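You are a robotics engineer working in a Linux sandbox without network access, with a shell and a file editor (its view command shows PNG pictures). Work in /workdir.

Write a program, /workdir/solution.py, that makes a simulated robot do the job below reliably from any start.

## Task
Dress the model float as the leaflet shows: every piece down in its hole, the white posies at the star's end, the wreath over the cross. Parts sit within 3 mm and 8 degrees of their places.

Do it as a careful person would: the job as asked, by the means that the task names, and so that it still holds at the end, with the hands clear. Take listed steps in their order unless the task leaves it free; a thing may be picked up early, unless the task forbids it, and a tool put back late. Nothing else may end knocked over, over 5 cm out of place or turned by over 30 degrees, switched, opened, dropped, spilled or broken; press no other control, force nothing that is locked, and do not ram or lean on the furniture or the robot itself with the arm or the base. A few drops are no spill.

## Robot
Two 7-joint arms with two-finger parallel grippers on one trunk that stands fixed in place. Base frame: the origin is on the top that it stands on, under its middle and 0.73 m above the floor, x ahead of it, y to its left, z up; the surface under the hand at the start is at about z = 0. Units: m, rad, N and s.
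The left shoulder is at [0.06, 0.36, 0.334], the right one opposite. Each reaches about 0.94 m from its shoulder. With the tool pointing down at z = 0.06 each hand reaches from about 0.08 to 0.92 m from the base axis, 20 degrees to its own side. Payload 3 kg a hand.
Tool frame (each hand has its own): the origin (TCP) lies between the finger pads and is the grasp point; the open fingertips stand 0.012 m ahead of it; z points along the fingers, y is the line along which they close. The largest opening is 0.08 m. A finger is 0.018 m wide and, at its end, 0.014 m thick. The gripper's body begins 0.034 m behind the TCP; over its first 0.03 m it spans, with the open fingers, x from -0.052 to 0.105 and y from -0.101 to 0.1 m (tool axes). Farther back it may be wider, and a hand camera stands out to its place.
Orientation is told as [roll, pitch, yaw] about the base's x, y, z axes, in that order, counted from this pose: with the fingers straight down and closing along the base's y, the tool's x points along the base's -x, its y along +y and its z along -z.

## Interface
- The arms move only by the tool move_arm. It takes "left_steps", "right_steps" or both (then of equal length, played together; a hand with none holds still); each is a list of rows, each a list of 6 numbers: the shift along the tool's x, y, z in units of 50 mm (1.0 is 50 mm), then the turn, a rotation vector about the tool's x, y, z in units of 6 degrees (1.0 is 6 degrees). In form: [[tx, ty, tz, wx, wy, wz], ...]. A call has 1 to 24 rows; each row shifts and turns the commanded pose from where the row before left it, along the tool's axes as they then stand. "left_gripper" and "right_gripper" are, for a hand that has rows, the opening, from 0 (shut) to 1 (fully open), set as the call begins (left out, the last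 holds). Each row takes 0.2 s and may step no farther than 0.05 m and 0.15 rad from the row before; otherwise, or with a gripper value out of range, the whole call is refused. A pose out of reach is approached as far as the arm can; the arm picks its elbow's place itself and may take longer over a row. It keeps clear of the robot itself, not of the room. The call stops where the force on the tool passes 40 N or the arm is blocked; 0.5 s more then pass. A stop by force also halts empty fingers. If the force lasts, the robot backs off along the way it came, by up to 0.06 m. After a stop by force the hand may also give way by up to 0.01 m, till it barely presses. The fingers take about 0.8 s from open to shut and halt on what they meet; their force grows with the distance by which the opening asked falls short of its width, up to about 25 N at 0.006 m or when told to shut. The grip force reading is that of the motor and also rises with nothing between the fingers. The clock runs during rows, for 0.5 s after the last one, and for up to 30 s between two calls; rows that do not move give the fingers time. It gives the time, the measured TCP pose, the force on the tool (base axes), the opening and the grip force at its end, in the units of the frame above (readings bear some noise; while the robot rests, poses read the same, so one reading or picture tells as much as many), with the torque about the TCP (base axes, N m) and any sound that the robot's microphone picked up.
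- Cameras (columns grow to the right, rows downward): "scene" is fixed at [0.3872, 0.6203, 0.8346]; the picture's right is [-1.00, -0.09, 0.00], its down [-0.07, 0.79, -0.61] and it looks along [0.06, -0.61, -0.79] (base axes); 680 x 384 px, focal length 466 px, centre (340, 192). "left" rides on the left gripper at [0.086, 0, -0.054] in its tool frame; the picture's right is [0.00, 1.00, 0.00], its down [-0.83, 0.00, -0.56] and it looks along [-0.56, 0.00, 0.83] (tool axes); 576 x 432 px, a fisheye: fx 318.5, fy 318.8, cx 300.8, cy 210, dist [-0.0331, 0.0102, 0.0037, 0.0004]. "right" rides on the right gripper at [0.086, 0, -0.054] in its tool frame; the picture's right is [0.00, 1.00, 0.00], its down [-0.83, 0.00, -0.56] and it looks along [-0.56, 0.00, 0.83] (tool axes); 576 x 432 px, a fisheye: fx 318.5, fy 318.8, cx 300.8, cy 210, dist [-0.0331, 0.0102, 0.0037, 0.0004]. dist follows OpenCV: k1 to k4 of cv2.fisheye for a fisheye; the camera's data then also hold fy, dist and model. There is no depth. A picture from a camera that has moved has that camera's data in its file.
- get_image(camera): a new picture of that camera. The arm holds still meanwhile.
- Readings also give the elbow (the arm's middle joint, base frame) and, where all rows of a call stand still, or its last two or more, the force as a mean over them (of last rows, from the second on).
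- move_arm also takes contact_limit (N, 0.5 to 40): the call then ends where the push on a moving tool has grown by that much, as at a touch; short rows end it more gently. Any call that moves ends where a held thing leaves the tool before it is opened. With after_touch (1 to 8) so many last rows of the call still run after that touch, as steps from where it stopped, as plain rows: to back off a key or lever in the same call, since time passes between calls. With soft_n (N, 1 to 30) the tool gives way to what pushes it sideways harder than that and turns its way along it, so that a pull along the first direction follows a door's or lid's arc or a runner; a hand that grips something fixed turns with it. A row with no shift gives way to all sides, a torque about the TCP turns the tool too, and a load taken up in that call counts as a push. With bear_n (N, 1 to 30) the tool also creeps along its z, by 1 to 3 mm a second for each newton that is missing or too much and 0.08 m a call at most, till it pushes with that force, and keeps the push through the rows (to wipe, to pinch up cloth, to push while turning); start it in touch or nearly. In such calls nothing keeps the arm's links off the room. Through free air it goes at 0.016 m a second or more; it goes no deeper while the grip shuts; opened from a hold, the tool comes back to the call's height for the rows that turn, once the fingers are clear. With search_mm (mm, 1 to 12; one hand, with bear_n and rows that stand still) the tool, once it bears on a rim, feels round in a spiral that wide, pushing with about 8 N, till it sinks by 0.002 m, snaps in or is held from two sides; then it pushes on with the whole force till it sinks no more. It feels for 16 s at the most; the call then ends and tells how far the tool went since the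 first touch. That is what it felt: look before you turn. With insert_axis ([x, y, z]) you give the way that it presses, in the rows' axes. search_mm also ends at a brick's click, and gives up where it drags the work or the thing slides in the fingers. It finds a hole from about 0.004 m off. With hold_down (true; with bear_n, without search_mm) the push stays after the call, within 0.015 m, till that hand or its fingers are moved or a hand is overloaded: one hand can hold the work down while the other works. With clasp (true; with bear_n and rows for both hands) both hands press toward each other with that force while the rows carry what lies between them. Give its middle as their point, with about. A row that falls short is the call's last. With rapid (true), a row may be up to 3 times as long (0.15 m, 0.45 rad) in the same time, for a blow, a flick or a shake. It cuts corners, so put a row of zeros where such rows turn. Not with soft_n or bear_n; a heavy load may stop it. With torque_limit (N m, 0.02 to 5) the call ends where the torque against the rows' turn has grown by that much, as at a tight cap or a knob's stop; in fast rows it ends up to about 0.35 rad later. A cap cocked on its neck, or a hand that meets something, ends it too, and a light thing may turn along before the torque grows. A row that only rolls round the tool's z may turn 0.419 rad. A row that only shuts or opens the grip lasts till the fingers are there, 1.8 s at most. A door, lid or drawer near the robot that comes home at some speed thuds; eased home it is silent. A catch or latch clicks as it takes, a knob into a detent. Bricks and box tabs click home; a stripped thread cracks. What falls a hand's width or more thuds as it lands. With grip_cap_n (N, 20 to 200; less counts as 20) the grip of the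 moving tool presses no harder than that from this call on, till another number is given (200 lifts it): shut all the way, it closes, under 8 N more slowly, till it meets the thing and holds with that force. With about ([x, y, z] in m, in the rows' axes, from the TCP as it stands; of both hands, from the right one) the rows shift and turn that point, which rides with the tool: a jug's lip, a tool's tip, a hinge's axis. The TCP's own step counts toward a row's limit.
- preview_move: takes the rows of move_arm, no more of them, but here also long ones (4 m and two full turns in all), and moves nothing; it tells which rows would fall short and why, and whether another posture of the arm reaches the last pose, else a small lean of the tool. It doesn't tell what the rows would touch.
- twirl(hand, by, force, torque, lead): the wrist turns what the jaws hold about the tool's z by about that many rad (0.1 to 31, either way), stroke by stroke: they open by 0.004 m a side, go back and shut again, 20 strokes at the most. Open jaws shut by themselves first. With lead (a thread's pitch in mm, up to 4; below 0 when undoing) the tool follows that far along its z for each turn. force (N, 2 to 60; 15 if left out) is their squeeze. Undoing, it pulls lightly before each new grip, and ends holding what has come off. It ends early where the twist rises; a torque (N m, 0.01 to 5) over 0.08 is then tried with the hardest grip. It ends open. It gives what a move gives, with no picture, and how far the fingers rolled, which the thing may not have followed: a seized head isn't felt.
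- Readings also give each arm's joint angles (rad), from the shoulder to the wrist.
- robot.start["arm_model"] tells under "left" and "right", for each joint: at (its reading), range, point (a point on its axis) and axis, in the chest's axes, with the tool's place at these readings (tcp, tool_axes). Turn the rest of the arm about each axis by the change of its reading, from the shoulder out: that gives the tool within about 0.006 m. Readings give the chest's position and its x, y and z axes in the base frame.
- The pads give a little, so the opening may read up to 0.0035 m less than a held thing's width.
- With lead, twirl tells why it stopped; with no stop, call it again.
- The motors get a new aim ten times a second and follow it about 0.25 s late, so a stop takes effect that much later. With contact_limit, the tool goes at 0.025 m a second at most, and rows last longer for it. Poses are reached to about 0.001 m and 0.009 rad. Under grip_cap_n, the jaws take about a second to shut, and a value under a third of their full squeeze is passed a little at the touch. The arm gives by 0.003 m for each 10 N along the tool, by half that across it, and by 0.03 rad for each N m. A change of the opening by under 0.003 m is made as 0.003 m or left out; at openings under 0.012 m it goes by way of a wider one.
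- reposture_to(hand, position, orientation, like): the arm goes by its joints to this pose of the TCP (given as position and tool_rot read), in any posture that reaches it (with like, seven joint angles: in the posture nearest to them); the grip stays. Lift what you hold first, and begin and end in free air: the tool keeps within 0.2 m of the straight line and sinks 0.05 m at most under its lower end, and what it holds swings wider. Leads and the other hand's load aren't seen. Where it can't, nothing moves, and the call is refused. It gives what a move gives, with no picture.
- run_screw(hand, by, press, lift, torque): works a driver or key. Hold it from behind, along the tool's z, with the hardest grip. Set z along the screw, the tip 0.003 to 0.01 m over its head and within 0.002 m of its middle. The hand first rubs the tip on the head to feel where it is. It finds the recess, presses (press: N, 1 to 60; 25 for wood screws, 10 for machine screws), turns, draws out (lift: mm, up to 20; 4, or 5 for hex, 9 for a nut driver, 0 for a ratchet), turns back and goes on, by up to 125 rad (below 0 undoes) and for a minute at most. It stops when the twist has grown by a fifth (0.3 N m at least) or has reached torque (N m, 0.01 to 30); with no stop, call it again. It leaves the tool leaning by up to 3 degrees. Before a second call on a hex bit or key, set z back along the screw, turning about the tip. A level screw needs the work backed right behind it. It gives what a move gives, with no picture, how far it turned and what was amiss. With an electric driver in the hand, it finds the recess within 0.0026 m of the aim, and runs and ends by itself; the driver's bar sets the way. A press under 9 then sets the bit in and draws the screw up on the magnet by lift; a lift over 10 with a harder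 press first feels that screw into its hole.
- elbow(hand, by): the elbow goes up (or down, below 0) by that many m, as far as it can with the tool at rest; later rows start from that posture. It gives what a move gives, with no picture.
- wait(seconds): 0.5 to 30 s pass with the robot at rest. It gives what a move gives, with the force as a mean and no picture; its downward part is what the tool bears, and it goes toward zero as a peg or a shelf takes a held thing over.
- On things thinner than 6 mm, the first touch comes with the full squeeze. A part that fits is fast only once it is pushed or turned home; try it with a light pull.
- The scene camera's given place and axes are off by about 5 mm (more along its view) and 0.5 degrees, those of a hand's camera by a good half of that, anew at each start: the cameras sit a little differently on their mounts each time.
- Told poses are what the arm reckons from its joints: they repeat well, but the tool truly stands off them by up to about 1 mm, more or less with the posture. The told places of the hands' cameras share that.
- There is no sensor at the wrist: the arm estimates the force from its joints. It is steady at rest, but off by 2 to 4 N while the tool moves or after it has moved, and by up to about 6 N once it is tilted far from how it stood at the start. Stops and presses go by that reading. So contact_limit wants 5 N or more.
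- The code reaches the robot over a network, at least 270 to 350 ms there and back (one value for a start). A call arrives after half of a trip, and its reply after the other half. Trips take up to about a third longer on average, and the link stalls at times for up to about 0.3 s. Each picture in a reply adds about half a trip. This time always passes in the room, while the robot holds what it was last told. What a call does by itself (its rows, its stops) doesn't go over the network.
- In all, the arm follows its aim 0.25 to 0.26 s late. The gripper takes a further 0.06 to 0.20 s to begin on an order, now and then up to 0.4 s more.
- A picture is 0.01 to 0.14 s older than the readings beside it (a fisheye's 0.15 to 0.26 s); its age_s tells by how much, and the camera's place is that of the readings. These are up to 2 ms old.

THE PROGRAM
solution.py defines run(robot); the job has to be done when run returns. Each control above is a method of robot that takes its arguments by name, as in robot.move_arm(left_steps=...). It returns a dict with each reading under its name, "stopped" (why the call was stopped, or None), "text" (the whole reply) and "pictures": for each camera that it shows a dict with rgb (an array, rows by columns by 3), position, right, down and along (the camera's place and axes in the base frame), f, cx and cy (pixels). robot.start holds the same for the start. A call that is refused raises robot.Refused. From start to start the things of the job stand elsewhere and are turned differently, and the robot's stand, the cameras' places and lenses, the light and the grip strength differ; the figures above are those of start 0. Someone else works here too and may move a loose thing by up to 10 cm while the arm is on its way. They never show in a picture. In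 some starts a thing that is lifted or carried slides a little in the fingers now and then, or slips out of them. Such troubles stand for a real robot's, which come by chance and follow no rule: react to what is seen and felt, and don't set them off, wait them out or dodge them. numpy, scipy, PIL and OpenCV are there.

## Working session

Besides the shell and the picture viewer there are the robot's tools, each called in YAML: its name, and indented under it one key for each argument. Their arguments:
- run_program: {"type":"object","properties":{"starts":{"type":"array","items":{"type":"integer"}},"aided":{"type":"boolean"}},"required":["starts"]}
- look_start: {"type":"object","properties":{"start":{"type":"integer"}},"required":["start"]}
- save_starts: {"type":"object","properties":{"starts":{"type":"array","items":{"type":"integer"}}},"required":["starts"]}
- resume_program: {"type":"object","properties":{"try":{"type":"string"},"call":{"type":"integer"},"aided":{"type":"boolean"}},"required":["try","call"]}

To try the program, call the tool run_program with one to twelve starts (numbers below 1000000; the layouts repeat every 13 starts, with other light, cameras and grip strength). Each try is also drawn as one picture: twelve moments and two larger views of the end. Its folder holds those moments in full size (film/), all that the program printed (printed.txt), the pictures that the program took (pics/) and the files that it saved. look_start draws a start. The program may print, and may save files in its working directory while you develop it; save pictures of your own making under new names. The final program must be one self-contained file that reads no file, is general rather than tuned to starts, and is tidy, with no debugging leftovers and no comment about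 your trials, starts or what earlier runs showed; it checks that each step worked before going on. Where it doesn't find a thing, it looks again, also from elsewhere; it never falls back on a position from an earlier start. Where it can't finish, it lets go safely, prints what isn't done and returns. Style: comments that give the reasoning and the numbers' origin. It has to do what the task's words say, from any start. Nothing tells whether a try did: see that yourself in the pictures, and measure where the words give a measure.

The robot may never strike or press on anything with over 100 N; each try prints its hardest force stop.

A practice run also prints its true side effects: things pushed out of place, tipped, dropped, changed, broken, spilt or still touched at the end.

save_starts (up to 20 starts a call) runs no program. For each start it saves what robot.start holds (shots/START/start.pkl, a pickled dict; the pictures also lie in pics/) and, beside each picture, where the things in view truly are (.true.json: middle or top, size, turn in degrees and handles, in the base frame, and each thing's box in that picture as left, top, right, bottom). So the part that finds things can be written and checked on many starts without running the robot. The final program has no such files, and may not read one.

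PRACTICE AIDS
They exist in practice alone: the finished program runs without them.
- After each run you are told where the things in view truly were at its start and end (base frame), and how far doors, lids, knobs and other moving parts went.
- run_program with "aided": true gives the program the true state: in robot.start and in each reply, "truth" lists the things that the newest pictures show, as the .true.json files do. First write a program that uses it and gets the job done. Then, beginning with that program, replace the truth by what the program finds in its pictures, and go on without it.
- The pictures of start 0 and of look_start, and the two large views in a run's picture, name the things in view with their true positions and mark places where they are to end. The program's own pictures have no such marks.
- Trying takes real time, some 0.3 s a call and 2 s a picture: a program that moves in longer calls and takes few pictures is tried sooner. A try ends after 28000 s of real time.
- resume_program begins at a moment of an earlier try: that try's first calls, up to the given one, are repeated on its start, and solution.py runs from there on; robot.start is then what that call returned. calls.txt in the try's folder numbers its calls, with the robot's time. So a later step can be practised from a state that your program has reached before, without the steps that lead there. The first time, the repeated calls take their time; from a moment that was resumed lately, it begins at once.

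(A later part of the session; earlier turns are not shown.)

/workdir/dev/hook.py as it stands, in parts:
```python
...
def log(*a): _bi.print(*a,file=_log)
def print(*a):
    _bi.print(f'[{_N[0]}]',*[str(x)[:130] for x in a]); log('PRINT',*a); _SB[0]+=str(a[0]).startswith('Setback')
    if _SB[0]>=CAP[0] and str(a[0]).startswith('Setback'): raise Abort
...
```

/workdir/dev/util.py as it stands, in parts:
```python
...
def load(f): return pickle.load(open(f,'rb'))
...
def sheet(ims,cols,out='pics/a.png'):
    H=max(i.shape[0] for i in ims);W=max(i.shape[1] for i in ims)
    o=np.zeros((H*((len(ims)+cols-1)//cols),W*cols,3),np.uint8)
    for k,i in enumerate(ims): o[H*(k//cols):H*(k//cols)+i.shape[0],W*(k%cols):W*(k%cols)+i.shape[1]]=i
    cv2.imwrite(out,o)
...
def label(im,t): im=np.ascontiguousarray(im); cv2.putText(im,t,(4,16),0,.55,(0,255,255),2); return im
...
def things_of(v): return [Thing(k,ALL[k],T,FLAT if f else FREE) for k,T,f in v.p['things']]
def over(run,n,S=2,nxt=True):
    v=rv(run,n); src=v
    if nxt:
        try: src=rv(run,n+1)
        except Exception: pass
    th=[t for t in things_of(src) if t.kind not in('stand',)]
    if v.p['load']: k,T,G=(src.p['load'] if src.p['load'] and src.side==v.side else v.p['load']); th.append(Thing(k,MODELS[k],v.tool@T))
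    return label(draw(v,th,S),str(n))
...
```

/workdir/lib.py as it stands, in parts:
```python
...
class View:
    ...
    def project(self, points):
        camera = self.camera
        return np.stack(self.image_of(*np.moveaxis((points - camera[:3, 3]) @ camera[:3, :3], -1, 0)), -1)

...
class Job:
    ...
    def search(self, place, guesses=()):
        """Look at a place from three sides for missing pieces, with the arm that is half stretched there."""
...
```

View /workdir/pics/a.png

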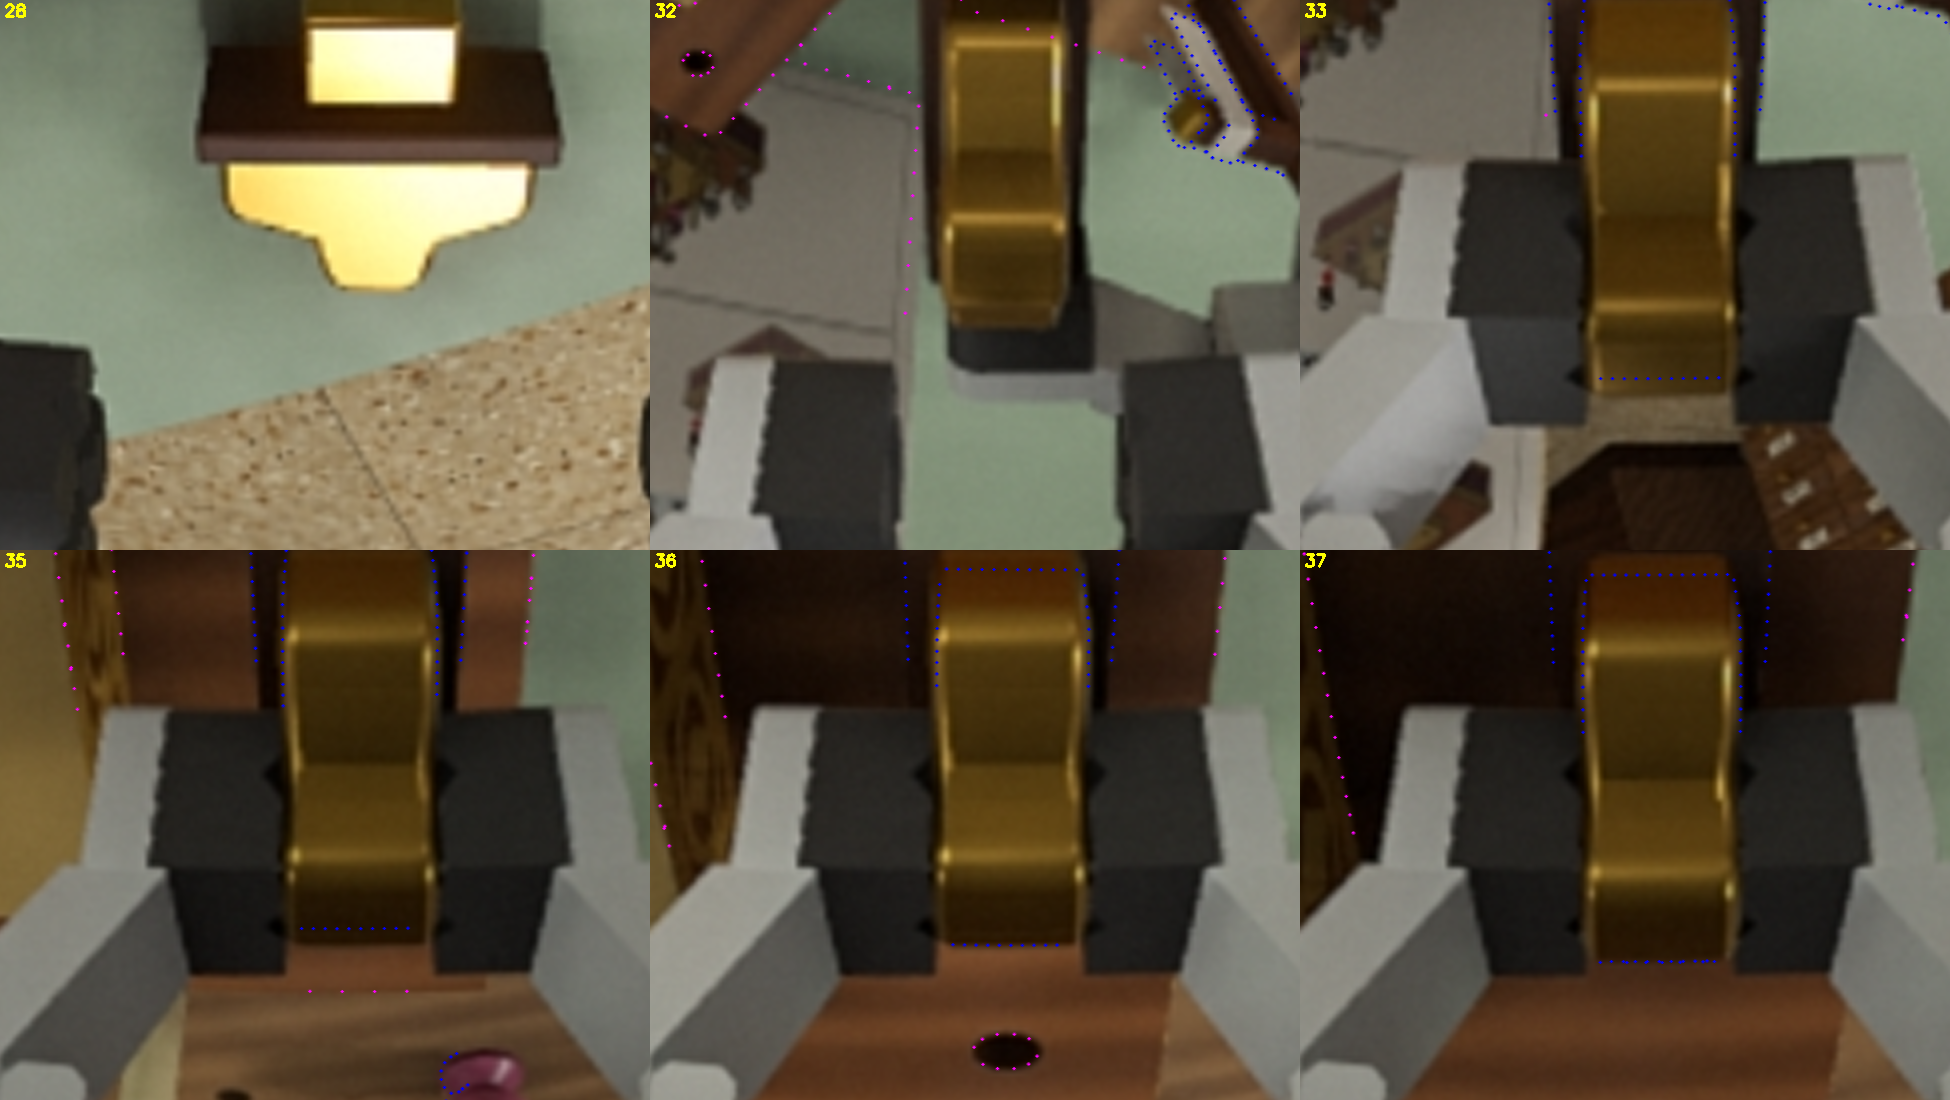

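```bash
cd /workdir && awk '/^> take <mound/{p=1} p{print; n++} n>110{exit}' runs/017_start35/log.txt | grep -vE "fit confirm board|repo n0" | cut -c1-175
```

```text
> take <mound [168. 105.  29.] right head14 m9.0 tilt0 op61 sk0 ptilt0> 
    [79] t142 r move n6 [ 357.7 -116.9  422.2] q [ 0.6 -0.6  0.1  2.4  0.   1.3 -2. ] F [ 2.  1. -0.] w19.4   
    [82] t146 r move n7 grip=1.0 [177.5 108.3 142.1] q [ 0.5  0.2  0.8  2.5 -0.6  0.5 -1.6] F [1. 2. 2.] w79.4   
    [83] look right v027
      fit confirm float n68 s0.63 w0.65 d[ 0.6  2.2 -0. ] r[-0.  -0.   0.4] true-err [0.4 3.  0. ]
      fit measure lantern n181 s0.73 w0.72 d[-0.8  0.2  0. ] r[ 0.  -0.   2.1] 
      fit measure candlestick n113 s0.81 w0.82 d[-0.9 -0.1  0. ] r[ 0.  -0.  -0.1] true-err [ 1.5 -0.   0. ]
      fit measure taper n31 s0.91 w0.89 d[-0.3 -0.4  0. ] r[ 0.  -0.  -0.5] 
      fit measure lantern n117 s0.59 w0.58 d[ 1.9 -0.2  0.6] r[ 4.7 -4.7 -3.4] 
      fit measure mound n138 s0.75 w0.73 d[-0.2 -0.1 -0. ] r[-0.   0.   0.4] 
  chose <mound [169. 105.  29.] right head14 m9.0 tilt0 op61 sk0 ptilt0> 1.7s
    [86] t153 r move n1 grip=0.76 [169.2 105.2  91.5] q [ 1.2  0.3  0.1  2.5 -0.1  0.4 -1.7] F [0. 1. 1.] w61.4   
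    [87] look right v028
      fit measure lantern n443 s0.59 w0.57 d[0.6 0.3 0. ] r[-0.  -0.   0.3] 
      fit measure candlestick n263 s0.69 w0.68 d[ 0.9  0.1 -0. ] r[ 0.  -0.  -0.5] true-err [ 1.2 -0.1  0. ]
      fit measure taper n50 s0.78 w0.78 d[0.7 0.3 0. ] r[-0.   0.   0.8] 
      fit measure lantern n175 s0.57 w0.58 d[1.4 0.4 0.7] r[ 4.6 -5.2 -6.2] 
      fit measure mound n177 s0.76 w0.75 d[-0.1  0.1  0. ] r[0. 0. 0.] 
    [89] t157 r move n4 cont=6 [168.2 104.8  33.6] q [ 1.2  0.4  0.1  2.4 -0.1  0.3 -1.7] F [0. 0. 1.] w61.4   
    [90] t159 r move n1 grip=0.0 [168.1 104.8  33.8] q [ 1.2  0.4  0.1  2.4 -0.1  0.3 -1.7] F [2. 1. 1.] w53.2   
    [91] t161 r move n6 [168.5 104.6  63.7] q [ 1.2  0.3  0.1  2.5 -0.1  0.3 -1.7] F [0. 1. 0.] w53.2   
    [92] look right v029
      fit find_load mound n199 s0.76 w0.74 d[-0.4 -0.1 -0. ] r[-0.  0. -0.] 
      load mound [-0.1  0.1 13.8] [-0. -0. -1.] s0.76
> seat right mound@[0. 0.] 
    [94] t163 r move n3 [168.  104.4 164.3] q [ 1.1  0.1  0.2  2.5 -0.   0.6 -1.8] F [2. 2. 1.] w53.2   
    OTHER POSTURE [ 0.58  0.05  0.22  2.3  -0.18  0.87 -0.95] [ 0.69  0.05  0.11  2.3  -0.18  0.87 -0.95]
    [99] look right v030
      fit find_load mound n199 s0.66 w0.65 d[-0.1 -0.7 -0. ] r[ 0.  -0.  -0.3] 
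      load mound [ 0.8  0.3 13.9] [-0.  0. -1.] s0.66
      fit confirm float n332 s0.91 w0.90 d[-0.8 -2.9 -0. ] r[ 0.  -0.  -0.1] true-err [-0.4  0.1  0. ]
    [101] t178 r move n5 [418.8  -4.4 154. ] q [ 0.7  0.2  0.1  2.4 -0.   0.6 -1.1] F [2. 0. 1.] w52.6   
    [102] look right v031
      fit find_load mound n202 s0.67 w0.67 d[-0.  -0.9 -0.1] r[0.  0.  0.2] 
      load mound [ 1.1  0.3 13.9] [-0.  0. -1.] s0.67
      fit confirm float n347 s0.82 w0.79 d[ 0.7  0.1 -0. ] r[ 0. -0. -0.] true-err [0.3 0.2 0. ]
    [104] t181 r move n2 cont=6 [417.7  -3.2 138.3] q [ 0.7  0.2  0.1  2.4 -0.   0.6 -1.1] F [1. 1. 2.] w52.6   
    [105] look right v032
      fit find_load mound n201 s0.61 w0.59 d[-0.  -1.1 -0.1] r[0.  0.  0.4] 
      load mound [ 1.3  0.4 13.9] [-0. -0. -1.] s0.61
      fit confirm float n320 s0.83 w0.83 d[-0.  0. -0.] r[ 0. -0. -0.] true-err [0.3 0.2 0. ]
    [107] t184 r move n6 cont=6 [417.7  -3.1 135.2] q [ 0.7  0.2  0.1  2.4 -0.   0.5 -1.1] F [1. 1. 1.] w52.6 stopped in row 4 (right hand): TOUCH  
    [108] t191 r move n3 bear=8 sear=4 [418.   -4.8 133.7] q [ 0.7  0.2  0.1  2.4 -0.1  0.6 -1. ] F [1. 1. 1.] w52.6 stopped in row 3 (right hand): it sank and bears again, or
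    [109] look right v033
      fit find_load mound n201 s0.60 w0.58 d[ 0.1 -0.9 -0.1] r[0.  0.  0.5] 
      load mound [ 1.1  0.2 13.9] [-0.  0. -1.] s0.60
    [110] t194 r move n6 [418.1  -4.6 165.4] q [ 0.7  0.1  0.1  2.4 -0.   0.6 -1. ] F [ 1.  1. -1.] w52.6   
PRINT Setback: the mound doesn't go into its place.
> seat right mound@[0. 0.] 
    [112] t197 r move n5 [420.9 -14.4 222.2] q [ 0.7  0.   0.1  2.3 -0.2  0.9 -0.9] F [0. 1. 0.] w52.6   
    [113] look right v034
      fit find_load mound n201 s0.68 w0.67 d[-0.2 -0.5 -0. ] r[ 0. -0.  0.] 
      load mound [ 0.7  0.3 13.9] [-0.  0. -1.] s0.68
      fit confirm float n337 s0.92 w0.91 d[-0.1 -0.1 -0. ] r[ 0.  -0.   0.1] true-err [0.1 0.1 0. ]
    [115] t200 r move n5 [418.  -4. 154.] q [ 0.6  0.2  0.1  2.4 -0.   0.6 -1.1] F [ 0.  1. -1.] w52.6   
    [116] look right v035
      fit find_load mound n203 s0.70 w0.70 d[-0.  -0.7 -0.1] r[0.  0.  0.5] 
      load mound [ 0.9  0.2 13.9] [-0. -0. -1.] s0.70
      fit confirm float n352 s0.85 w0.84 d[-0.2 -0.1 -0. ] r[ 0. -0. -0.] true-err [-0.1  0.   0. ]
    [118] t203 r move n2 cont=6 [418.2  -3.7 138.5] q [ 0.6  0.2  0.1  2.4 -0.   0.6 -1.1] F [1. 1. 0.] w52.6   
    [119] look right v036
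      fit find_load mound n201 s0.64 w0.62 d[-0.1 -0.7 -0.1] r[0.  0.  0.2] 
      load mound [ 0.9  0.3 13.9] [-0. -0. -1.] s0.64
      fit confirm float n362 s0.78 w0.78 d[0.1 0.1 0. ] r[-0.  -0.  -0.1] true-err [0.  0.1 0. ]
    [121] t206 r move n6 cont=6 [417.8  -3.9 135. ] q [ 0.6  0.2  0.1  2.4 -0.1  0.5 -1.1] F [1. 0. 2.] w52.6 stopped in row 4 (right hand): TOUCH  
    [122] t211 r move n3 bear=8 sear=4 [417.6  -5.3 132.8] q [ 0.6  0.2  0.1  2.4 -0.   0.5 -1. ] F [1. 0. 1.] w52.6 stopped in row 3 (right hand): it sank and bears again, or
    [123] look right v037
      fit find_load mound n202 s0.61 w0.59 d[-0.1 -0.8 -0.1] r[ 0.  -0.   0.8] 
      load mound [ 1.   0.2 13.9] [-0.  0. -1.] s0.61
    [124] t214 r move n6 [418.1  -4.9 165.3] q [ 0.6  0.1  0.1  2.4 -0.   0.6 -1. ] F [ 2. -1. -1.] w52.6   
PRINT Setback: the mound doesn't go into its place.
> seat right mound@[0. 0.] 
    [126] t217 r move n5 [420.9 -15.2 222. ] q [ 0.7  0.   0.1  2.3 -0.2  0.9 -0.9] F [1. 1. 1.] w52.6   
    [127] look right v038
      fit find_load mound n202 s0.68 w0.67 d[-0.2 -0.4 -0. ] r[0.  0.  0.3] 
      load mound [ 0.6  0.3 13.9] [-0.  0. -1.] s0.68
      fit confirm float n337 s0.91 w0.91 d[ 0.3 -0.2  0. ] r[ 0.  -0.   0.1] true-err [ 0.4 -0.2  0. ]
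    [129] t220 r move n5 [418.8  -4.8 153.2] q [ 0.6  0.2  0.2  2.4 -0.   0.6 -1.1] F [1. 0. 0.] w52.6   
    [130] look right v039
      fit find_load mound n202 s0.71 w0.71 d[-0.2 -0.5 -0.1] r[ 0.  -0.   0.2] 
      load mound [ 0.7  0.3 13.9] [-0.  0. -1.] s0.71
      fit confirm float n352 s0.82 w0.81 d[-0.2  0.2 -0. ] r[ 0.  -0.   0.1] true-err [ 0.2 -0.   0. ]
    [132] t223 r move n2 cont=6 [417.8  -3.9 138.7] q [ 0.6  0.2  0.2  2.4 -0.1  0.6 -1.1] F [1. 0. 0.] w52.6   
    [133] look right v040
      fit find_load mound n203 s0.69 w0.67 d[-0.  -0.6 -0.1] r[0.  0.  0.8] 
      load mound [ 0.8  0.2 13.9] [-0.  0. -1.] s0.69
```

```bash
cd /workdir && export OMP_NUM_THREADS=1 OPENBLAS_NUM_THREADS=1 && python - <<'E'
from dev.util import *
ims=[]
for n in (27,28,29,30,32,33):
    v=rv('017_start35',n)
    im=over('017_start35',n,3)
    if n<29:
        c=[t for t in things_of(v) if t.kind=='mound'][0].centre; u=(v.project(c)*3).astype(int); o=(max(u[1]-300,0),u[0]-325)
    else: o=(650,580)
    ims.append(label(im[o[0]:o[0]+600,o[1]:o[1]+650],str(n)))
sheet(ims,3)
E
grep -E "^>|PRINT|searched|scene" runs/017_start35/log.txt | cut -c1-170 | head -60
```

```text
> survey
> tune right 
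> tune left 
  scene float [418.  -4.] -28.1 boards 2 seated 0 missing {} odd ['lantern[118. 207.  11.]FREE', 'candlestick[130. 264.  11.]', 'candlestick[ 731. -252.   11.]'] cpu 16
> take <knocker [630. -67.  28.] right head23 m9.0 tilt0 op19 sk0 ptilt0> 
> seat right knocker@[   0. -127.] 
> take <mound [168. 105.  29.] right head14 m9.0 tilt0 op61 sk0 ptilt0> 
> seat right mound@[0. 0.] 
PRINT Setback: the mound doesn't go into its place.
> seat right mound@[0. 0.] 
PRINT Setback: the mound doesn't go into its place.
> seat right mound@[0. 0.] 
PRINT Setback: the mound doesn't go into its place.
> seat right mound@[0. 0.] 
PRINT Setback: the mound doesn't go into its place.
> survey
  scene float [418.  -4.] -27.6 boards 2 seated 1 missing {} odd ['lantern[118. 206.  11.]FREE', 'candlestick[130. 264.  11.]', 'candlestick[ 731. -252.   11.]'] cpu 12
> seat right mound@[0. 0.] 
PRINT Setback: the mound doesn't go into its place.
> seat right mound@[0. 0.] 
> take <candlestick [ 655. -305.   26.] right head31 m9.0 tilt0 op25 sk0 ptilt0> 
> seat right candlestick@[-34. -72.] 
> take <candlestick [265. 201.  34.] right head31 m9.0 tilt0 op25 sk0 ptilt0> 
> seat right candlestick@[ 34. -72.] 
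> take <candlestick [ 730. -252.   11.] right foot2 m9.0 tilt5 op30 sk0 ptilt94> 
> hand_over right  
> seat left candlestick@[-34.  72.] 
> choose_clearing candlestick[131. 263.  11.]
> push <PUSH lantern [118. 206.  11.] right by [-77. -47.   0.] z38 op49 merit2.4>
> search [ 47. 151.  11.] 
PRINT Setback: the right hand can't get there from its posture.
> take <candlestick [131. 264.  11.] right foot-4 m4.5 tilt20 op31 sk3 ptilt94> 
> hand_over right  
> hand_over right  
> seat left candlestick@[34. 72.] 
> take <white posy [ 718. -155.   43.] right head45 m9.0 tilt0 op36 sk0 ptilt0> 
> seat right white posy@[-83. -46.] 
> take <pink posy [ 673. -112.   43.] right head45 m9.0 tilt0 op36 sk0 ptilt0> 
> seat right pink posy@[-83.  46.] 
> take <pink posy [314. 250.  43.] right head45 m9.0 tilt0 op36 sk0 ptilt0> 
> seat right pink posy@[83. 46.] 
> take <white posy [269. 294.  43.] right head45 m9.0 tilt0 op36 sk0 ptilt0> 
> seat right white posy@[ 83. -46.] 
> take <lantern [ 620. -252.   53.] right head50 m9.0 tilt0 op35 sk0 ptilt0> 
> seat right lantern@[ -83. -127.] 
> take <lantern [ 578. -208.   53.] right head50 m4.5 tilt0 op35 sk0 ptilt0> 
> seat right lantern@[  83. -127.] 
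> take <lantern [216. 154.  53.] right head50 m9.0 tilt0 op35 sk0 ptilt0> 
> seat right lantern@[-83. 127.] 
PRINT Setback: no lantern is to be seen.
> survey
  scene float [417.  -5.] -26.6 boards 2 seated 13 missing {} odd ['lantern[ 90. 177.   9.]FREE'] cpu 13
> push <PUSH lantern [ 90. 177.   9.] right by [-51. -62.  -0.] z22 op30 merit3.2>
> search [ 42. 116.  11.] 
PRINT Setback: the right hand can't get there from its posture.
PRINT Setback: no lantern is to be seen.
> survey
  scene float [418.  -5.] -27.8 boards 2 seated 13 missing {} odd ['lantern[ 42. 120.  12.]FREE'] cpu 12
> take <lantern [ 42. 120.  12.] right foot23 m4.5 tilt9 op33 sk0 ptilt87> 
PRINT Setback: seen from near by, the lantern can't be got at.
```

View /workdir/pics/a.png

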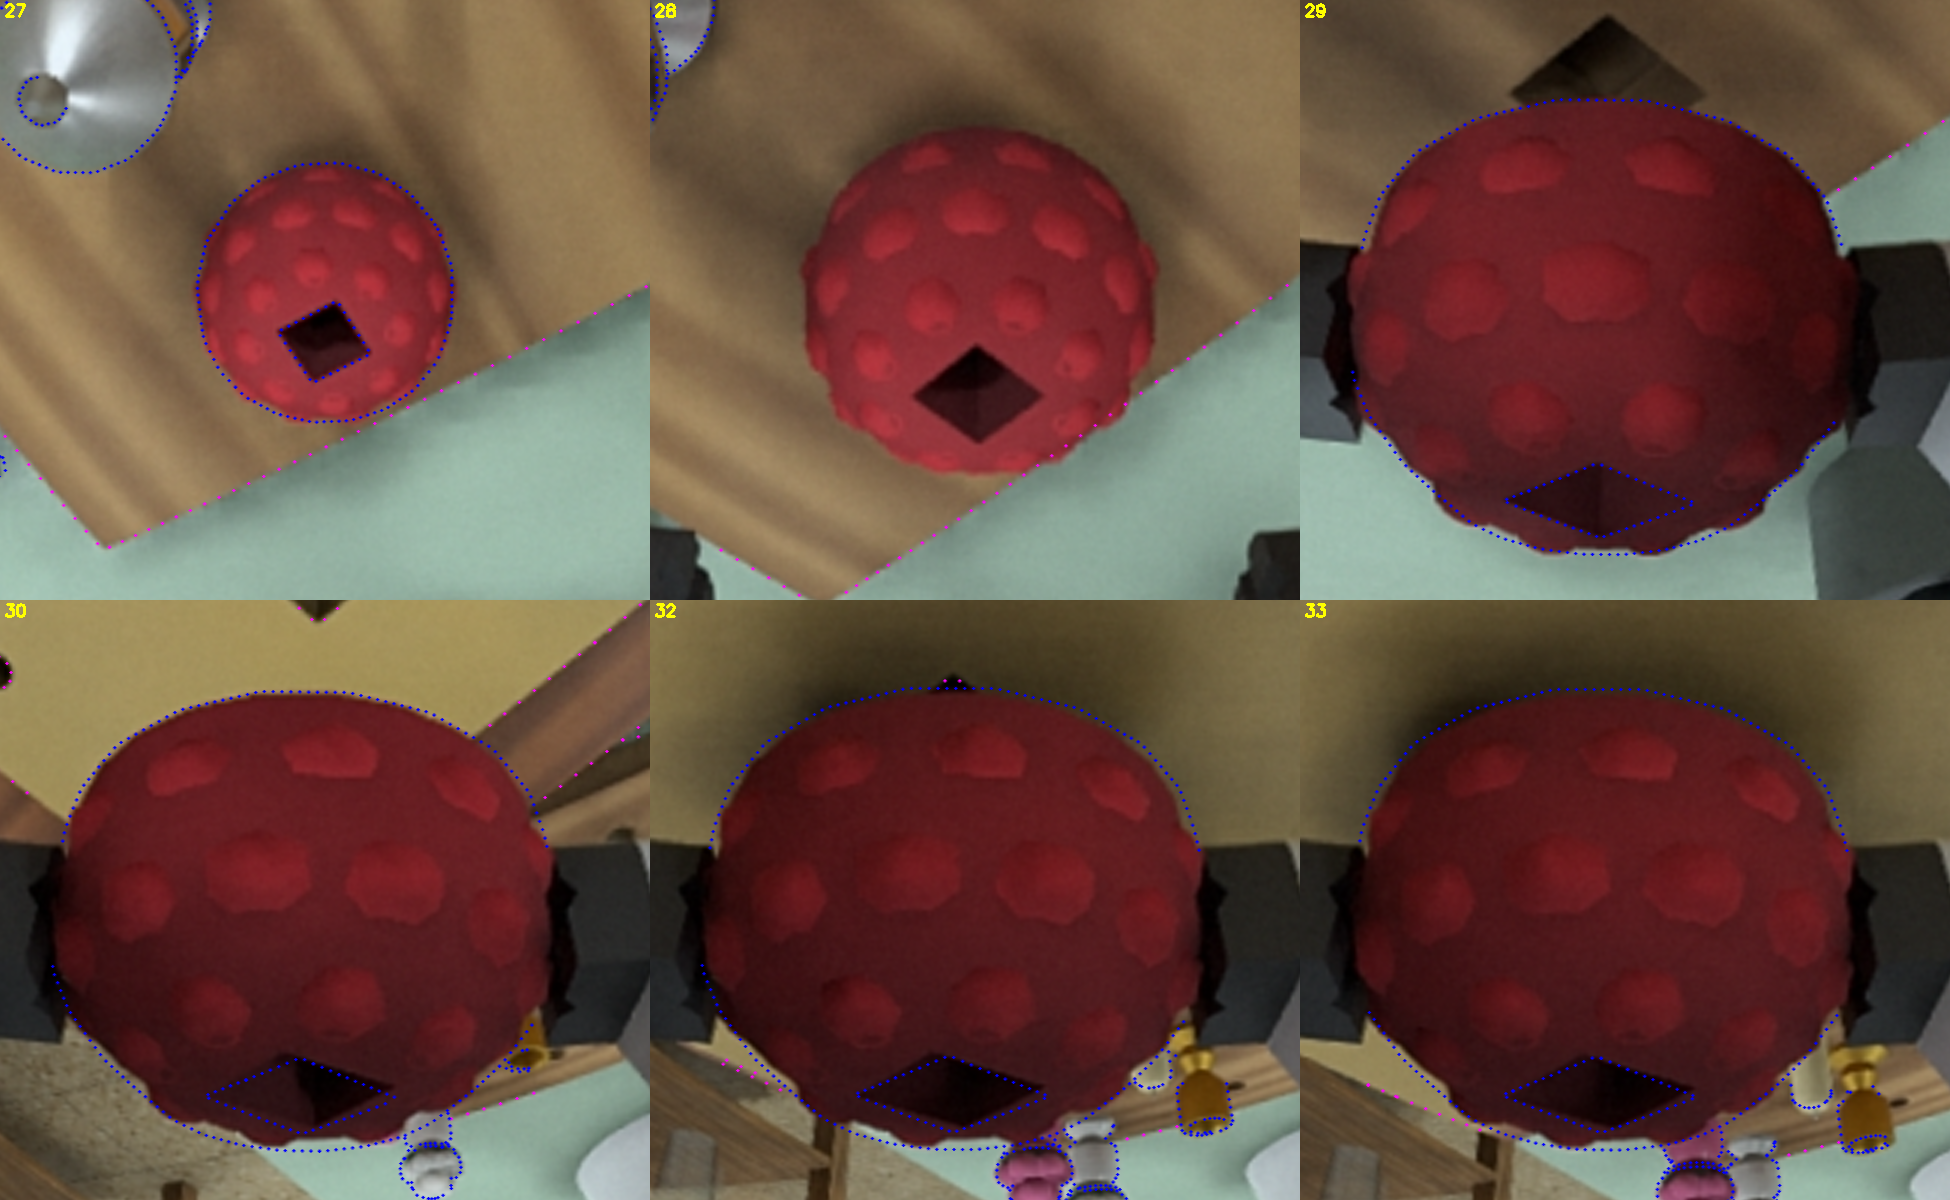

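```bash
cd /workdir && export OMP_NUM_THREADS=1 OPENBLAS_NUM_THREADS=1 && python - <<'E'
from dev.util import *
import re,os
for d in sorted(glob.glob('runs/01[2-7]*')):
    if not os.path.exists(d+'/log.txt'): continue
    L=open(d+'/log.txt').read().split('\n'); out=[]; last=None
    for i,l in enumerate(L):
        m=re.search(r'look \w+ v(\d+)',l)
        if m: last=int(m[1])
        if 'load mound' in l:
            p=load(f'{d}/v%03d.pkl'%last)
            if p['load']:
                k,T,g=p['load']; y=g[1,:3]; out.append((round(np.degrees(np.arctan2(y[1],y[0]))%90,1),round(p['reading'][p['side']+'_width']*1e3,1),round(g[2,3]*1e3)))
    o=[a for i,a in enumerate(out) if i==0 or abs(a[1]-out[i-1][1])>.15 or abs(a[0]-out[i-1][0])>1]
    print(d[5:],[tuple(map(float,a)) for a in o][:6],'misses',sum("mound doesn't" in l for l in L))
E
```

```text
012_start12 [] misses 0
013_start12 [] misses 0
014_start12 [] misses 0
015_start0 [(7.0, 52.9, 14.0), (60.2, 52.9, 14.0), (60.2, 52.4, 14.0), (0.8, 53.2, 14.0), (22.9, 53.2, 13.0), (89.3, 53.2, 13.0)] misses 0
015_start10 [(44.4, 53.1, 14.0), (75.0, 52.5, 14.0), (60.0, 52.5, 12.0), (37.8, 52.8, 13.0), (37.9, 37.8, 14.0), (15.4, 52.5, 13.0)] misses 1
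015_start12 [(45.6, 53.2, 14.0), (29.8, 52.6, 14.0), (29.2, 52.4, 14.0), (67.6, 53.0, 13.0), (22.6, 52.9, 10.0), (0.5, 52.9, 9.0)] misses 0
015_start2 [(44.5, 53.1, 14.0), (52.1, 52.8, 14.0), (75.1, 52.5, 14.0), (45.0, 53.1, 13.0), (52.6, 52.8, 15.0), (82.5, 52.5, 14.0)] misses 0
015_start5 [(45.4, 53.2, 15.0), (0.3, 53.0, 14.0), (39.3, 32.0, 16.0), (39.2, 53.0, 15.0), (39.2, 16.8, 15.0), (35.1, 16.8, 35.0)] misses 4
015_start8 [] misses 0
016_start0 [(14.1, 52.6, 14.0)] misses 0
016_start3 [(44.5, 53.4, 15.0)] misses 0
016_start7 [(67.2, 53.1, 15.0), (67.2, 52.8, 15.0), (67.2, 53.1, 15.0)] misses 0
016_start8 [] misses 0
017_start14 [(75.1, 52.8, 14.0)] misses 0
017_start19 [(44.8, 53.3, 14.0)] misses 0
017_start21 [(7.1, 52.1, 24.0), (90.0, 17.9, 4.0), (15.1, 52.8, 14.0), (15.1, 52.4, 14.0)] misses 0
017_start23 [(45.3, 53.5, 14.0)] misses 0
017_start24 [(67.5, 53.4, 15.0)] misses 0
017_start25 [(45.3, 53.2, 14.0)] misses 0
017_start35 [(45.2, 53.2, 14.0), (45.2, 52.6, 14.0), (45.2, 52.4, 14.0)] misses 5
```

```bash
cd /workdir && export OMP_NUM_THREADS=1 OPENBLAS_NUM_THREADS=1 && cat dev/map.py; sed -n 70,120p dev/util.py; cat src/45_clearance.py; awk '/^> choose_clearing cand/{p=1} p{print; n++} n>60{exit}' runs/017_start35/log.txt | grep -vE "fit confirm board" | cut -c1-175
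```

```text
from dev.f3 import *
def topmap(J,title='',marks=()):
    S=J.scene; H=Heights([KEEP_OUT,*S.things],(0.17,0.2),0.3,1.25*MM); g=np.clip(H.map*1e3,0,200)
    im=cv2.applyColorMap((np.sqrt(g/200)*255).astype(np.uint8),cv2.COLORMAP_TURBO)
    xy=np.stack(np.meshgrid(*[np.arange(len(g))]*2,indexing='ij'),-1)*H.cell+H.corner
    im[(S.table.inside_by(xy)<0)&(g==0)]=200
    im=np.ascontiguousarray(im[::-1,::-1]); n=len(g)
    px=lambda p:(int(n-1-(p[1]-H.corner[1])/H.cell),int(n-1-(p[0]-H.corner[0])/H.cell))
    for a,b in marks: cv2.arrowedLine(im,px(a),px(b),(255,255,255),1,tipLength=.2)
    for x in (0,.1,.2,.3): cv2.putText(im,'%d'%(x*1e3),(0,px((x,0))[1]),0,.4,(255,255,255))
    for y in (0,.1,.2,.3): cv2.putText(im,'%d'%(y*1e3),(px((0,y))[0]-10,n-4),0,.4,(255,255,255))
    return label(im,title)
if __name__=='__main__':
    ims=[]
    for s in map(int,sys.argv[1:]):
        J=job_of(s); marks=[]
        for p in J.scene.loose:
            if p.T[2,2]<.99 or p.T[2,3]<.015:
                pk=J.choose_pick([p],[q for q in PLACES if q.kind==p.kind],J.arms); mv=pk or J.choose_push(p,J.arms)
                print(s,p.kind,(p.centre*1e3).round(),desc(pk) if pk else ('push',mv.arm.side,(mv.stroke*1e3).round()) if mv else None)
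                if mv and not pk: marks.append((p.centre,p.centre+mv.stroke))
        ims.append(topmap(J,str(s),marks))
    sheet(ims,3)
    v=rv(run,n); src=v
    if nxt:
        try: src=rv(run,n+1)
        except Exception: pass
    th=[t for t in things_of(src) if t.kind not in('stand',)]
    if v.p['load']: k,T,G=(src.p['load'] if src.p['load'] and src.side==v.side else v.p['load']); th.append(Thing(k,MODELS[k],v.tool@T))
    return label(draw(v,th,S),str(n))
class Rb: pass
def job_at(run,n,s=None):
    v=rv(run,n); s=int(run.split('start')[1])%13 if s is None else s
    r=Rb(); r.start=load(f'shots/{s}/start.pkl'); J=Job(r); J.arms[0].readings.update(v.p['reading'])
    S=Scene.__new__(Scene); th=things_of(v); S.arms=J.arms; g=lambda k:[t for t in th if t.kind==k]
    S.stand,S.float,S.boards,S.leaflet=g('stand')[0],g('float')[0],g('board'),(g('leaflet')+[None])[0]
    S.table=load(f'dev/scene{22 if s==9 else s}.pkl')[0]; S.loose=[]; S.seated={}
    for t in th:
        if t.kind in MODELS:
            pl=[p for p in PLACES if p.kind==t.kind and sits_at(t.kind,t.T,S.goal(p),.003)]
            if pl: S.seated[pl[0]]=t
            else: S.loose.append(t)
    J.scene=S
    if v.p['load']:
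        k,T,G=v.p['load']; a=[a for a in J.arms if a.side==v.side][0]; a.load=Load(Thing(k,MODELS[k],a.tool@T),a.tool,SITES[k][0],SITES[k][0].opening); a.load.T=T; a.load.gripped=G
    return J,v
def desc(p): return f"{p.arm.side[0]} {p.site.role}{p.site.height*1e3:.0f} m{p.margin*1e3:.1f} tilt{np.degrees(angle(p.tool[:3,2],-UP)):.0f} pitch{np.degrees(angle(p.tool[:3,2],-p.piece.T[:3,2])):.0f}"

# ---------------------------------------------------------------- keeping clear

class Heights:
    """The height of everything over a square of the table.

    A hand that is clear of it can come straight down, and go straight up again.
    """

    def __init__(self, things, middle, half, cell):
        self.corner, self.cell, self.grown = np.asarray(middle[:2]) - half, cell, {}
        self.map = np.zeros((int(2 * half / cell),) * 2, np.float32)
        for thing in things:
            corners = (carry(thing.T, thing.model.corners)[:, :2] - self.corner) / cell
            low, high = (np.clip(v, 0, len(self.map)).astype(int) for v in (corners.min(0), corners.max(0) + 2))
            cells = np.mgrid[low[0]:high[0], low[1]:high[1]].reshape(2, -1).T
            for part in np.array_split(cells, 1 + len(cells) * len(thing.model.planes) // 1000000):
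                at = tuple(part.T)
                self.map[at] = np.maximum(self.map[at], thing.model.tops(thing.T, self.corner + part * cell))

    def widened(self, margin):
        """The map with everything grown sideways by the margin, or shrunk if that is below 0."""
        reach = int(round(margin / self.cell))
        if reach not in self.grown:
            x, y = np.mgrid[-abs(reach):abs(reach) + 1, -abs(reach):abs(reach) + 1]
            disc = (np.hypot(x, y) <= abs(reach) + 0.3).astype(np.uint8)
            self.grown[reach] = (cv2.dilate if reach > 0 else cv2.erode)(self.map, disc)
        return self.grown[reach]

    def at_least(self, heights):
        higher = copy.copy(self)
        higher.map, higher.grown = np.maximum(self.map, heights), {}
        return higher

    def along(self, way):
        """The map of the highest thing that is passed on this way from each place."""
        x, y = np.round(way[:2] / self.cell).astype(int).tolist()
        reach = max(abs(x), abs(y))
        line = cv2.line(np.zeros((2 * reach + 1,) * 2, np.uint8), (reach, reach), (reach + y, reach + x), 1)
        return self.at_least(cv2.dilate(self.map, line))

    def cells(self, points):
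        cells = np.clip((points[..., :2] - self.corner) / self.cell + 0.5, 0, len(self.map) - 1).astype(np.int32)
        return cells[..., 0], cells[..., 1]

    def room(self, points, margin):
        """How high the points stand over all that lies within the margin of them sideways."""
        return points[..., 2] - self.widened(margin)[self.cells(points)]

    def apart(self, points, height):
        """How far the points lie, sideways, from all that reaches this height."""
        return cv2.distanceTransform((self.map < height).astype(np.uint8), cv2.DIST_L2, 5)[self.cells(points)] * self.cell


def table_map(things):
    """A coarse map of all that the arms can reach. The robot itself keeps off its stand."""
    return Heights([thing for thing in things if thing.kind != "stand"], (0.3, 0), 0.8, 5 * MM)


def spot_map(things, middle):
    """A fine map, wide enough for a leaning hand."""
    return Heights([KEEP_OUT, *things], middle, 0.24, MM)


def spread_over(solid, spacing):
    """Points on a convex solid's edges and faces, about `spacing` mm apart."""
    hull, points = ConvexHull(solid[1]), []
    for a, b, c in hull.points[hull.simplices]:
        n = int(max(np.linalg.norm(b - a), np.linalg.norm(c - a), np.linalg.norm(c - b)) / spacing * 2) + 1
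        i, j = np.triu_indices(n + 1)
        points.append(a + np.outer(i, b - a) / n + np.outer(n - j, c - a) / n)
    points = np.vstack(points)
    points = points[np.argsort(-np.linalg.norm(points - hull.points.mean(0), axis=1))]
    return points[np.unique(np.floor(points / spacing + 0.5), axis=0, return_index=True)[1]] * MM


# Points on the hand: close together near the fingertips, wider apart farther back.
FINGER = np.vstack([spread_over(solid, 3) for solid in gripper_solids(0)[3:6]])
BODY = np.vstack([spread_over(solid, spacing) for solid, spacing in zip(gripper_solids(0)[6:], (6, 5, 6, 5, 16, 25))])
BODY = BODY[(BODY[:, 2] > -70 * MM) | (np.arange(len(BODY)) % 3 == 0)]
ROUGH_HAND = np.vstack([spread_over(solid, 22) for solid in gripper_solids(OPEN)])
OPEN_HAND = Model(gripper_solids(OPEN), spacing=None)
# The robot's own guard lets no hand into this space round its stand, as preview_move tells.
KEEP_OUT = Thing("guard", Model(STAND_SOLIDS + [lathe("robot", [(0, r), (top, r)], (60, y), 24)
                                                for y in (-360, 360) for r, top in ((104, 153), (68, 390))], spacing=None), np.eye(4))
KEEP_OUT_MAP = table_map([KEEP_OUT])
TALLEST = 0.27  # the leaflet and the cross on the float are 0.263 m high
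UNSEEN = table_map([]).at_least(TALLEST)
MARGINS = np.array([1, 2, 3, 4.5, 6, 9]) * MM


def fingers(opening, every=1):
    """Points on both fingers, for one opening or for each of several."""
    side = FINGER[::every] + np.multiply.outer(opening, (0, 0.5, 0))[..., None, :]
    return np.concatenate([side, side * (1, -1, 1)], -2)


def clearance(heights, tools, openings):
    """For each tool pose, the widest of MARGINS that the hand keeps from everything, or 0.

    Fingertips may come within a millimetre of what is under them: heights are the best known sizes.
    """
    kept, openings = np.zeros(len(tools)), np.broadcast_to(openings, len(tools))
    alive = np.flatnonzero(heights.room(carry(tools, BODY[::9]), MARGINS[0]).min(1) > 0)
    for part in np.array_split(alive, 1 + len(alive) // 100):
        body, tips = (carry(tools[part], points).astype(np.float32) for points in (BODY, fingers(openings[part])))
        for margin in MARGINS:
            clear = heights.room(body, margin).min(1) > min(margin, 6 * MM)
            clear &= heights.room(tips, margin).min(1) > MM
            part, body, tips = part[clear], body[clear], tips[clear]
            kept[part] = margin
    return kept


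def leaning(numbers):
    """The hand's axes from the first three numbers of each row: its lean about x and y, and its heading."""
    return rot(numbers[:, :3] * (1, 1, 0)) @ rot(numbers[:, :3] * UP) @ FINGERS_DOWN


def best_of(merit_of, low, high, count=40):
    """Rows of numbers within the bounds, and their merits: the best of many random ones, each bettered in ever smaller steps."""
    low, high = np.array(low), np.array(high)
    rows = RANDOM.uniform(low, high, (2400, len(low)))
    rows = rows[np.argsort(-np.concatenate([merit_of(part) for part in np.array_split(rows, 6)]))[:count]]
    for spread in 0.09 * 0.78 ** np.arange(10):
        change = RANDOM.normal(size=(10, *rows.shape)) * spread * np.minimum(high - low, 2)
        change[0] = 0
        tries = np.clip(rows + change, low, high)
        merits = merit_of(tries.reshape(-1, len(low))).reshape(10, -1)
        rows = tries[merits.argmax(0), np.arange(count)]
    return rows, merits.max(0)
> choose_clearing candlestick[131. 263.  11.]
  chose  2.5s
  chose <PUSH lantern [118. 206.  11.] right by [-77. -47.   0.] z38 op49 merit2.4> 2.0s
> push <PUSH lantern [118. 206.  11.] right by [-77. -47.   0.] z38 op49 merit2.4>
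    [327] t528 l repo n0 [555.3 610.7 394.5] q [ 1.1 -0.3 -1.5  1.9 -0.   1.3 -0.8] F [ 2. -1. -5.] w25.3   
    [328] t530 r repo n0 [ 484.  -119.8  279.8] q [ 0.3 -0.1  0.2  2.3  0.2  1.   0.2] F [2. 0. 0.] w34.4   
    [329] t532 r repo n0 [140.7 202.9 129.9] q [1.  0.4 0.4 2.1 0.5 0.7 1.1] F [3. 0. 1.] w34.4   
    [331] t534 r move n1 grip=1.0 [142.3 201.8 128.7] q [1.  0.4 0.4 2.1 0.5 0.7 1.1] F [2. 1. 1.] w80.0   
    [332] look right v095
    [333] t537 r repo n0 [ 484.6 -122.9  279.1] q [ 0.3 -0.1  0.2  2.3  0.2  1.   0.4] F [0. 1. 1.] w80.0   
    [334] t539 r repo n0 [ 391.2 -515.   387.6] q [-0.4 -0.6 -0.   2.5 -0.   1.2 -0.2] F [1. 0. 2.] w80.0   
    [335] t542 r repo n0 [ 492.7 -140.7  279.8] q [ 0.3 -0.1  0.1  2.4  0.1  0.9 -0.9] F [ 1.  0. -0.] w80.0   
    [336] t545 r repo n0 [167.2 189.6 124.5] q [ 1.1  0.4  0.3  2.2  0.1  0.6 -1.6] F [1. 1. 1.] w80.0   
    [337] look right v096
    [339] t548 r move n1 [166.1 189.8 154.9] q [ 1.1  0.3  0.3  2.2  0.1  0.7 -1.6] F [1. 0. 0.] w80.0   
    [340] t551 r repo n0 [118.3 195.1 154.1] q [ 1.3  0.3  0.2  2.1 -0.1  0.9 -0.1] F [ 0.  0. -1.] w80.0   
    [342] t553 r move n1 grip=1.0 [119.  195.5 127.9] q [ 1.3  0.4  0.2  2.1 -0.1  0.8 -0. ] F [ 1. -1.  1.] w80.0   
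    [343] look right v097
      fit confirm float n19 s0.67 w0.75 d[ 0.5 -0.3  0. ] r[ 0.   0.  -0.3] true-err [ 0.6 -0.4  0. ]
      fit measure lantern n554 s0.56 w0.54 d[-0.6 -0.7  0. ] r[-0.   0.   0.8] 
      fit measure candlestick n289 s0.69 w0.69 d[0.  0.4 0. ] r[-0. -0. -0.] 
      fit measure lantern n505 s0.53 w0.49 d[0.3 0.2 0.2] r[-6.9 -5.3 -1. ] 
  chose <PUSH lantern [119. 206.  11.] right by [-70. -56.   0.] z37 op0 merit2.5> 2.1s
    [344] t558 r repo n0 [156.7 235.6  92.3] q [ 1.   0.5  0.4  2.1 -1.5  0.2  0.9] F [2. 1. 1.] w80.0   
    [346] t560 r move n1 grip=0.0 [157.8 235.5  92.1] q [ 1.   0.5  0.4  2.1 -1.6  0.2  0.9] F [2. 1. 0.] w0.0   
    [347] look right v098
      fit measure lantern n637 s0.55 w0.54 d[0.2 0.9 0. ] r[-0.   0.  -0.1] 
      fit measure candlestick n388 s0.69 w0.69 d[0.  0.1 0. ] r[-0.  -0.   0.3] 
      fit measure lantern n727 s0.51 w0.45 d[-0.1 -0.1  0. ] r[-13.4 -12.6  -1.1] 
  chose <PUSH lantern [119. 206.  11.] right by [-77. -47.   0.] z41 op37 merit2.6> 2.1s
    [349] t566 r move n4 grip=0.46 [176.  236.   95.3] q [ 0.9  0.5  0.4  2.1 -1.4  0.3  0.8] F [ 2.  1. -1.] w37.0   
    [350] look right v099
      fit measure lantern n769 s0.54 w0.52 d[0.6 1.1 0. ] r[ 0.   0.  -2.4] 
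      fit measure candlestick n497 s0.70 w0.69 d[-0. -0.  0.] r[-0.  -0.   0.1] 
      fit measure lantern n885 s0.53 w0.47 d[-0.1 -0.2  0. ] r[-1.4 -3.  -0.7] 
  chose <PUSH lantern [118. 206.  11.] right by [-71. -56.   0.] z38 op20 merit2.3> 1.8s
    [352] t570 r move n1 [175.8 236.  122.3] q [ 0.9  0.5  0.4  2.1 -1.3  0.4  0.7] F [2. 0. 1.] w37.0   
    [353] t572 r repo n0 [169.5 236.6 122.7] q [ 1.5  0.4 -0.2  2.2 -0.6  0.1  0.2] F [ 1.  0. -0.] w37.0   
    [355] t574 r move n1 grip=0.24 [170.6 237.1  92.6] q [ 1.6  0.5 -0.2  2.2 -0.6 -0.   0.2] F [ 2.  1. -1.] w19.9   
    [356] look right v100
      fit measure lantern n887 s0.52 w0.50 d[0.2 0.6 0. ] r[ 0.   0.  -2.2] 
      fit measure candlestick n599 s0.71 w0.69 d[0. 0. 0.] r[-0.  -0.   0.1] 
      fit measure lantern n1067 s0.54 w0.47 d[-0.   0.1 -0.1] r[-16.2 -16.9  -2. ] 
    [358] t578 r move n3 cont=6 [162.1 243.4  42.6] q [ 1.6  0.7 -0.3  2.2 -0.6 -0.1  0.3] F [ 2.  1. -0.] w19.9   
    [360] t583 r move n5 cont=6 [ 91.5 188.4  42.9] q [ 2.   0.6 -0.6  2.4 -0.7 -0.2  0.5] F [2. 0. 0.] w19.9   
    [361] t585 r move n7 [ 95.6 190.8  72.3] q [ 2.   0.5 -0.6  2.4 -0.7 -0.1  0.5] F [ 2.  1. -0.] w19.9   
> search [ 47. 151.  11.] 
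    [363] t588 r move n4 [ 95.8 191.  213.3] q [ 1.8  0.1 -0.3  2.4 -0.6  0.2  0.3] F [2. 0. 2.] w19.9   
    [364] t590 r repo n0 [ 79.3 157.5 211.8] q [1.1 0.2 0.3 2.2 0.5 1.1 0.9] F [-0.  0.  1.] w19.9   
    [366] t592 r move n1 grip=1.0 [ 78.6 157.8 180.2] q [1.1 0.3 0.3 2.2 0.5 1.  0.9] F [0. 1. 0.] w80.0   
    [367] look right v101
    [368] look right v102
    [369] t597 r repo n0 [ 442.9 -118.8  297.3] q [ 0.4 -0.2  0.1  2.3  0.3  1.1  0. ] F [ 0.  1. -1.] w80.0   
    [370] t599 r repo n0 [ 391.3 -514.6  387.4] q [-0.4 -0.6 -0.   2.5 -0.   1.3 -0.8] F [1. 1. 0.] w80.0   
    OTHER POSTURE [ 1.71 -0.34 -2.12  1.71 -0.06  1.26 -0.75] [ 1.79 -0.3  -2.22  1.72 -0.    1.25 -0.79]
    [371] t601 l repo n0 [607.2 640.7 372.8] q [ 1.7 -0.3 -2.1  1.7 -0.1  1.3 -0.7] F [ 0. -2. -4.] w25.3   
    [372] t604 r repo n0 [ 423.6 -115.8  406.1] q [-0.1 -0.5  0.8  2.3 -0.1  1.3 -1. ] F [0. 1. 1.] w80.0   
```

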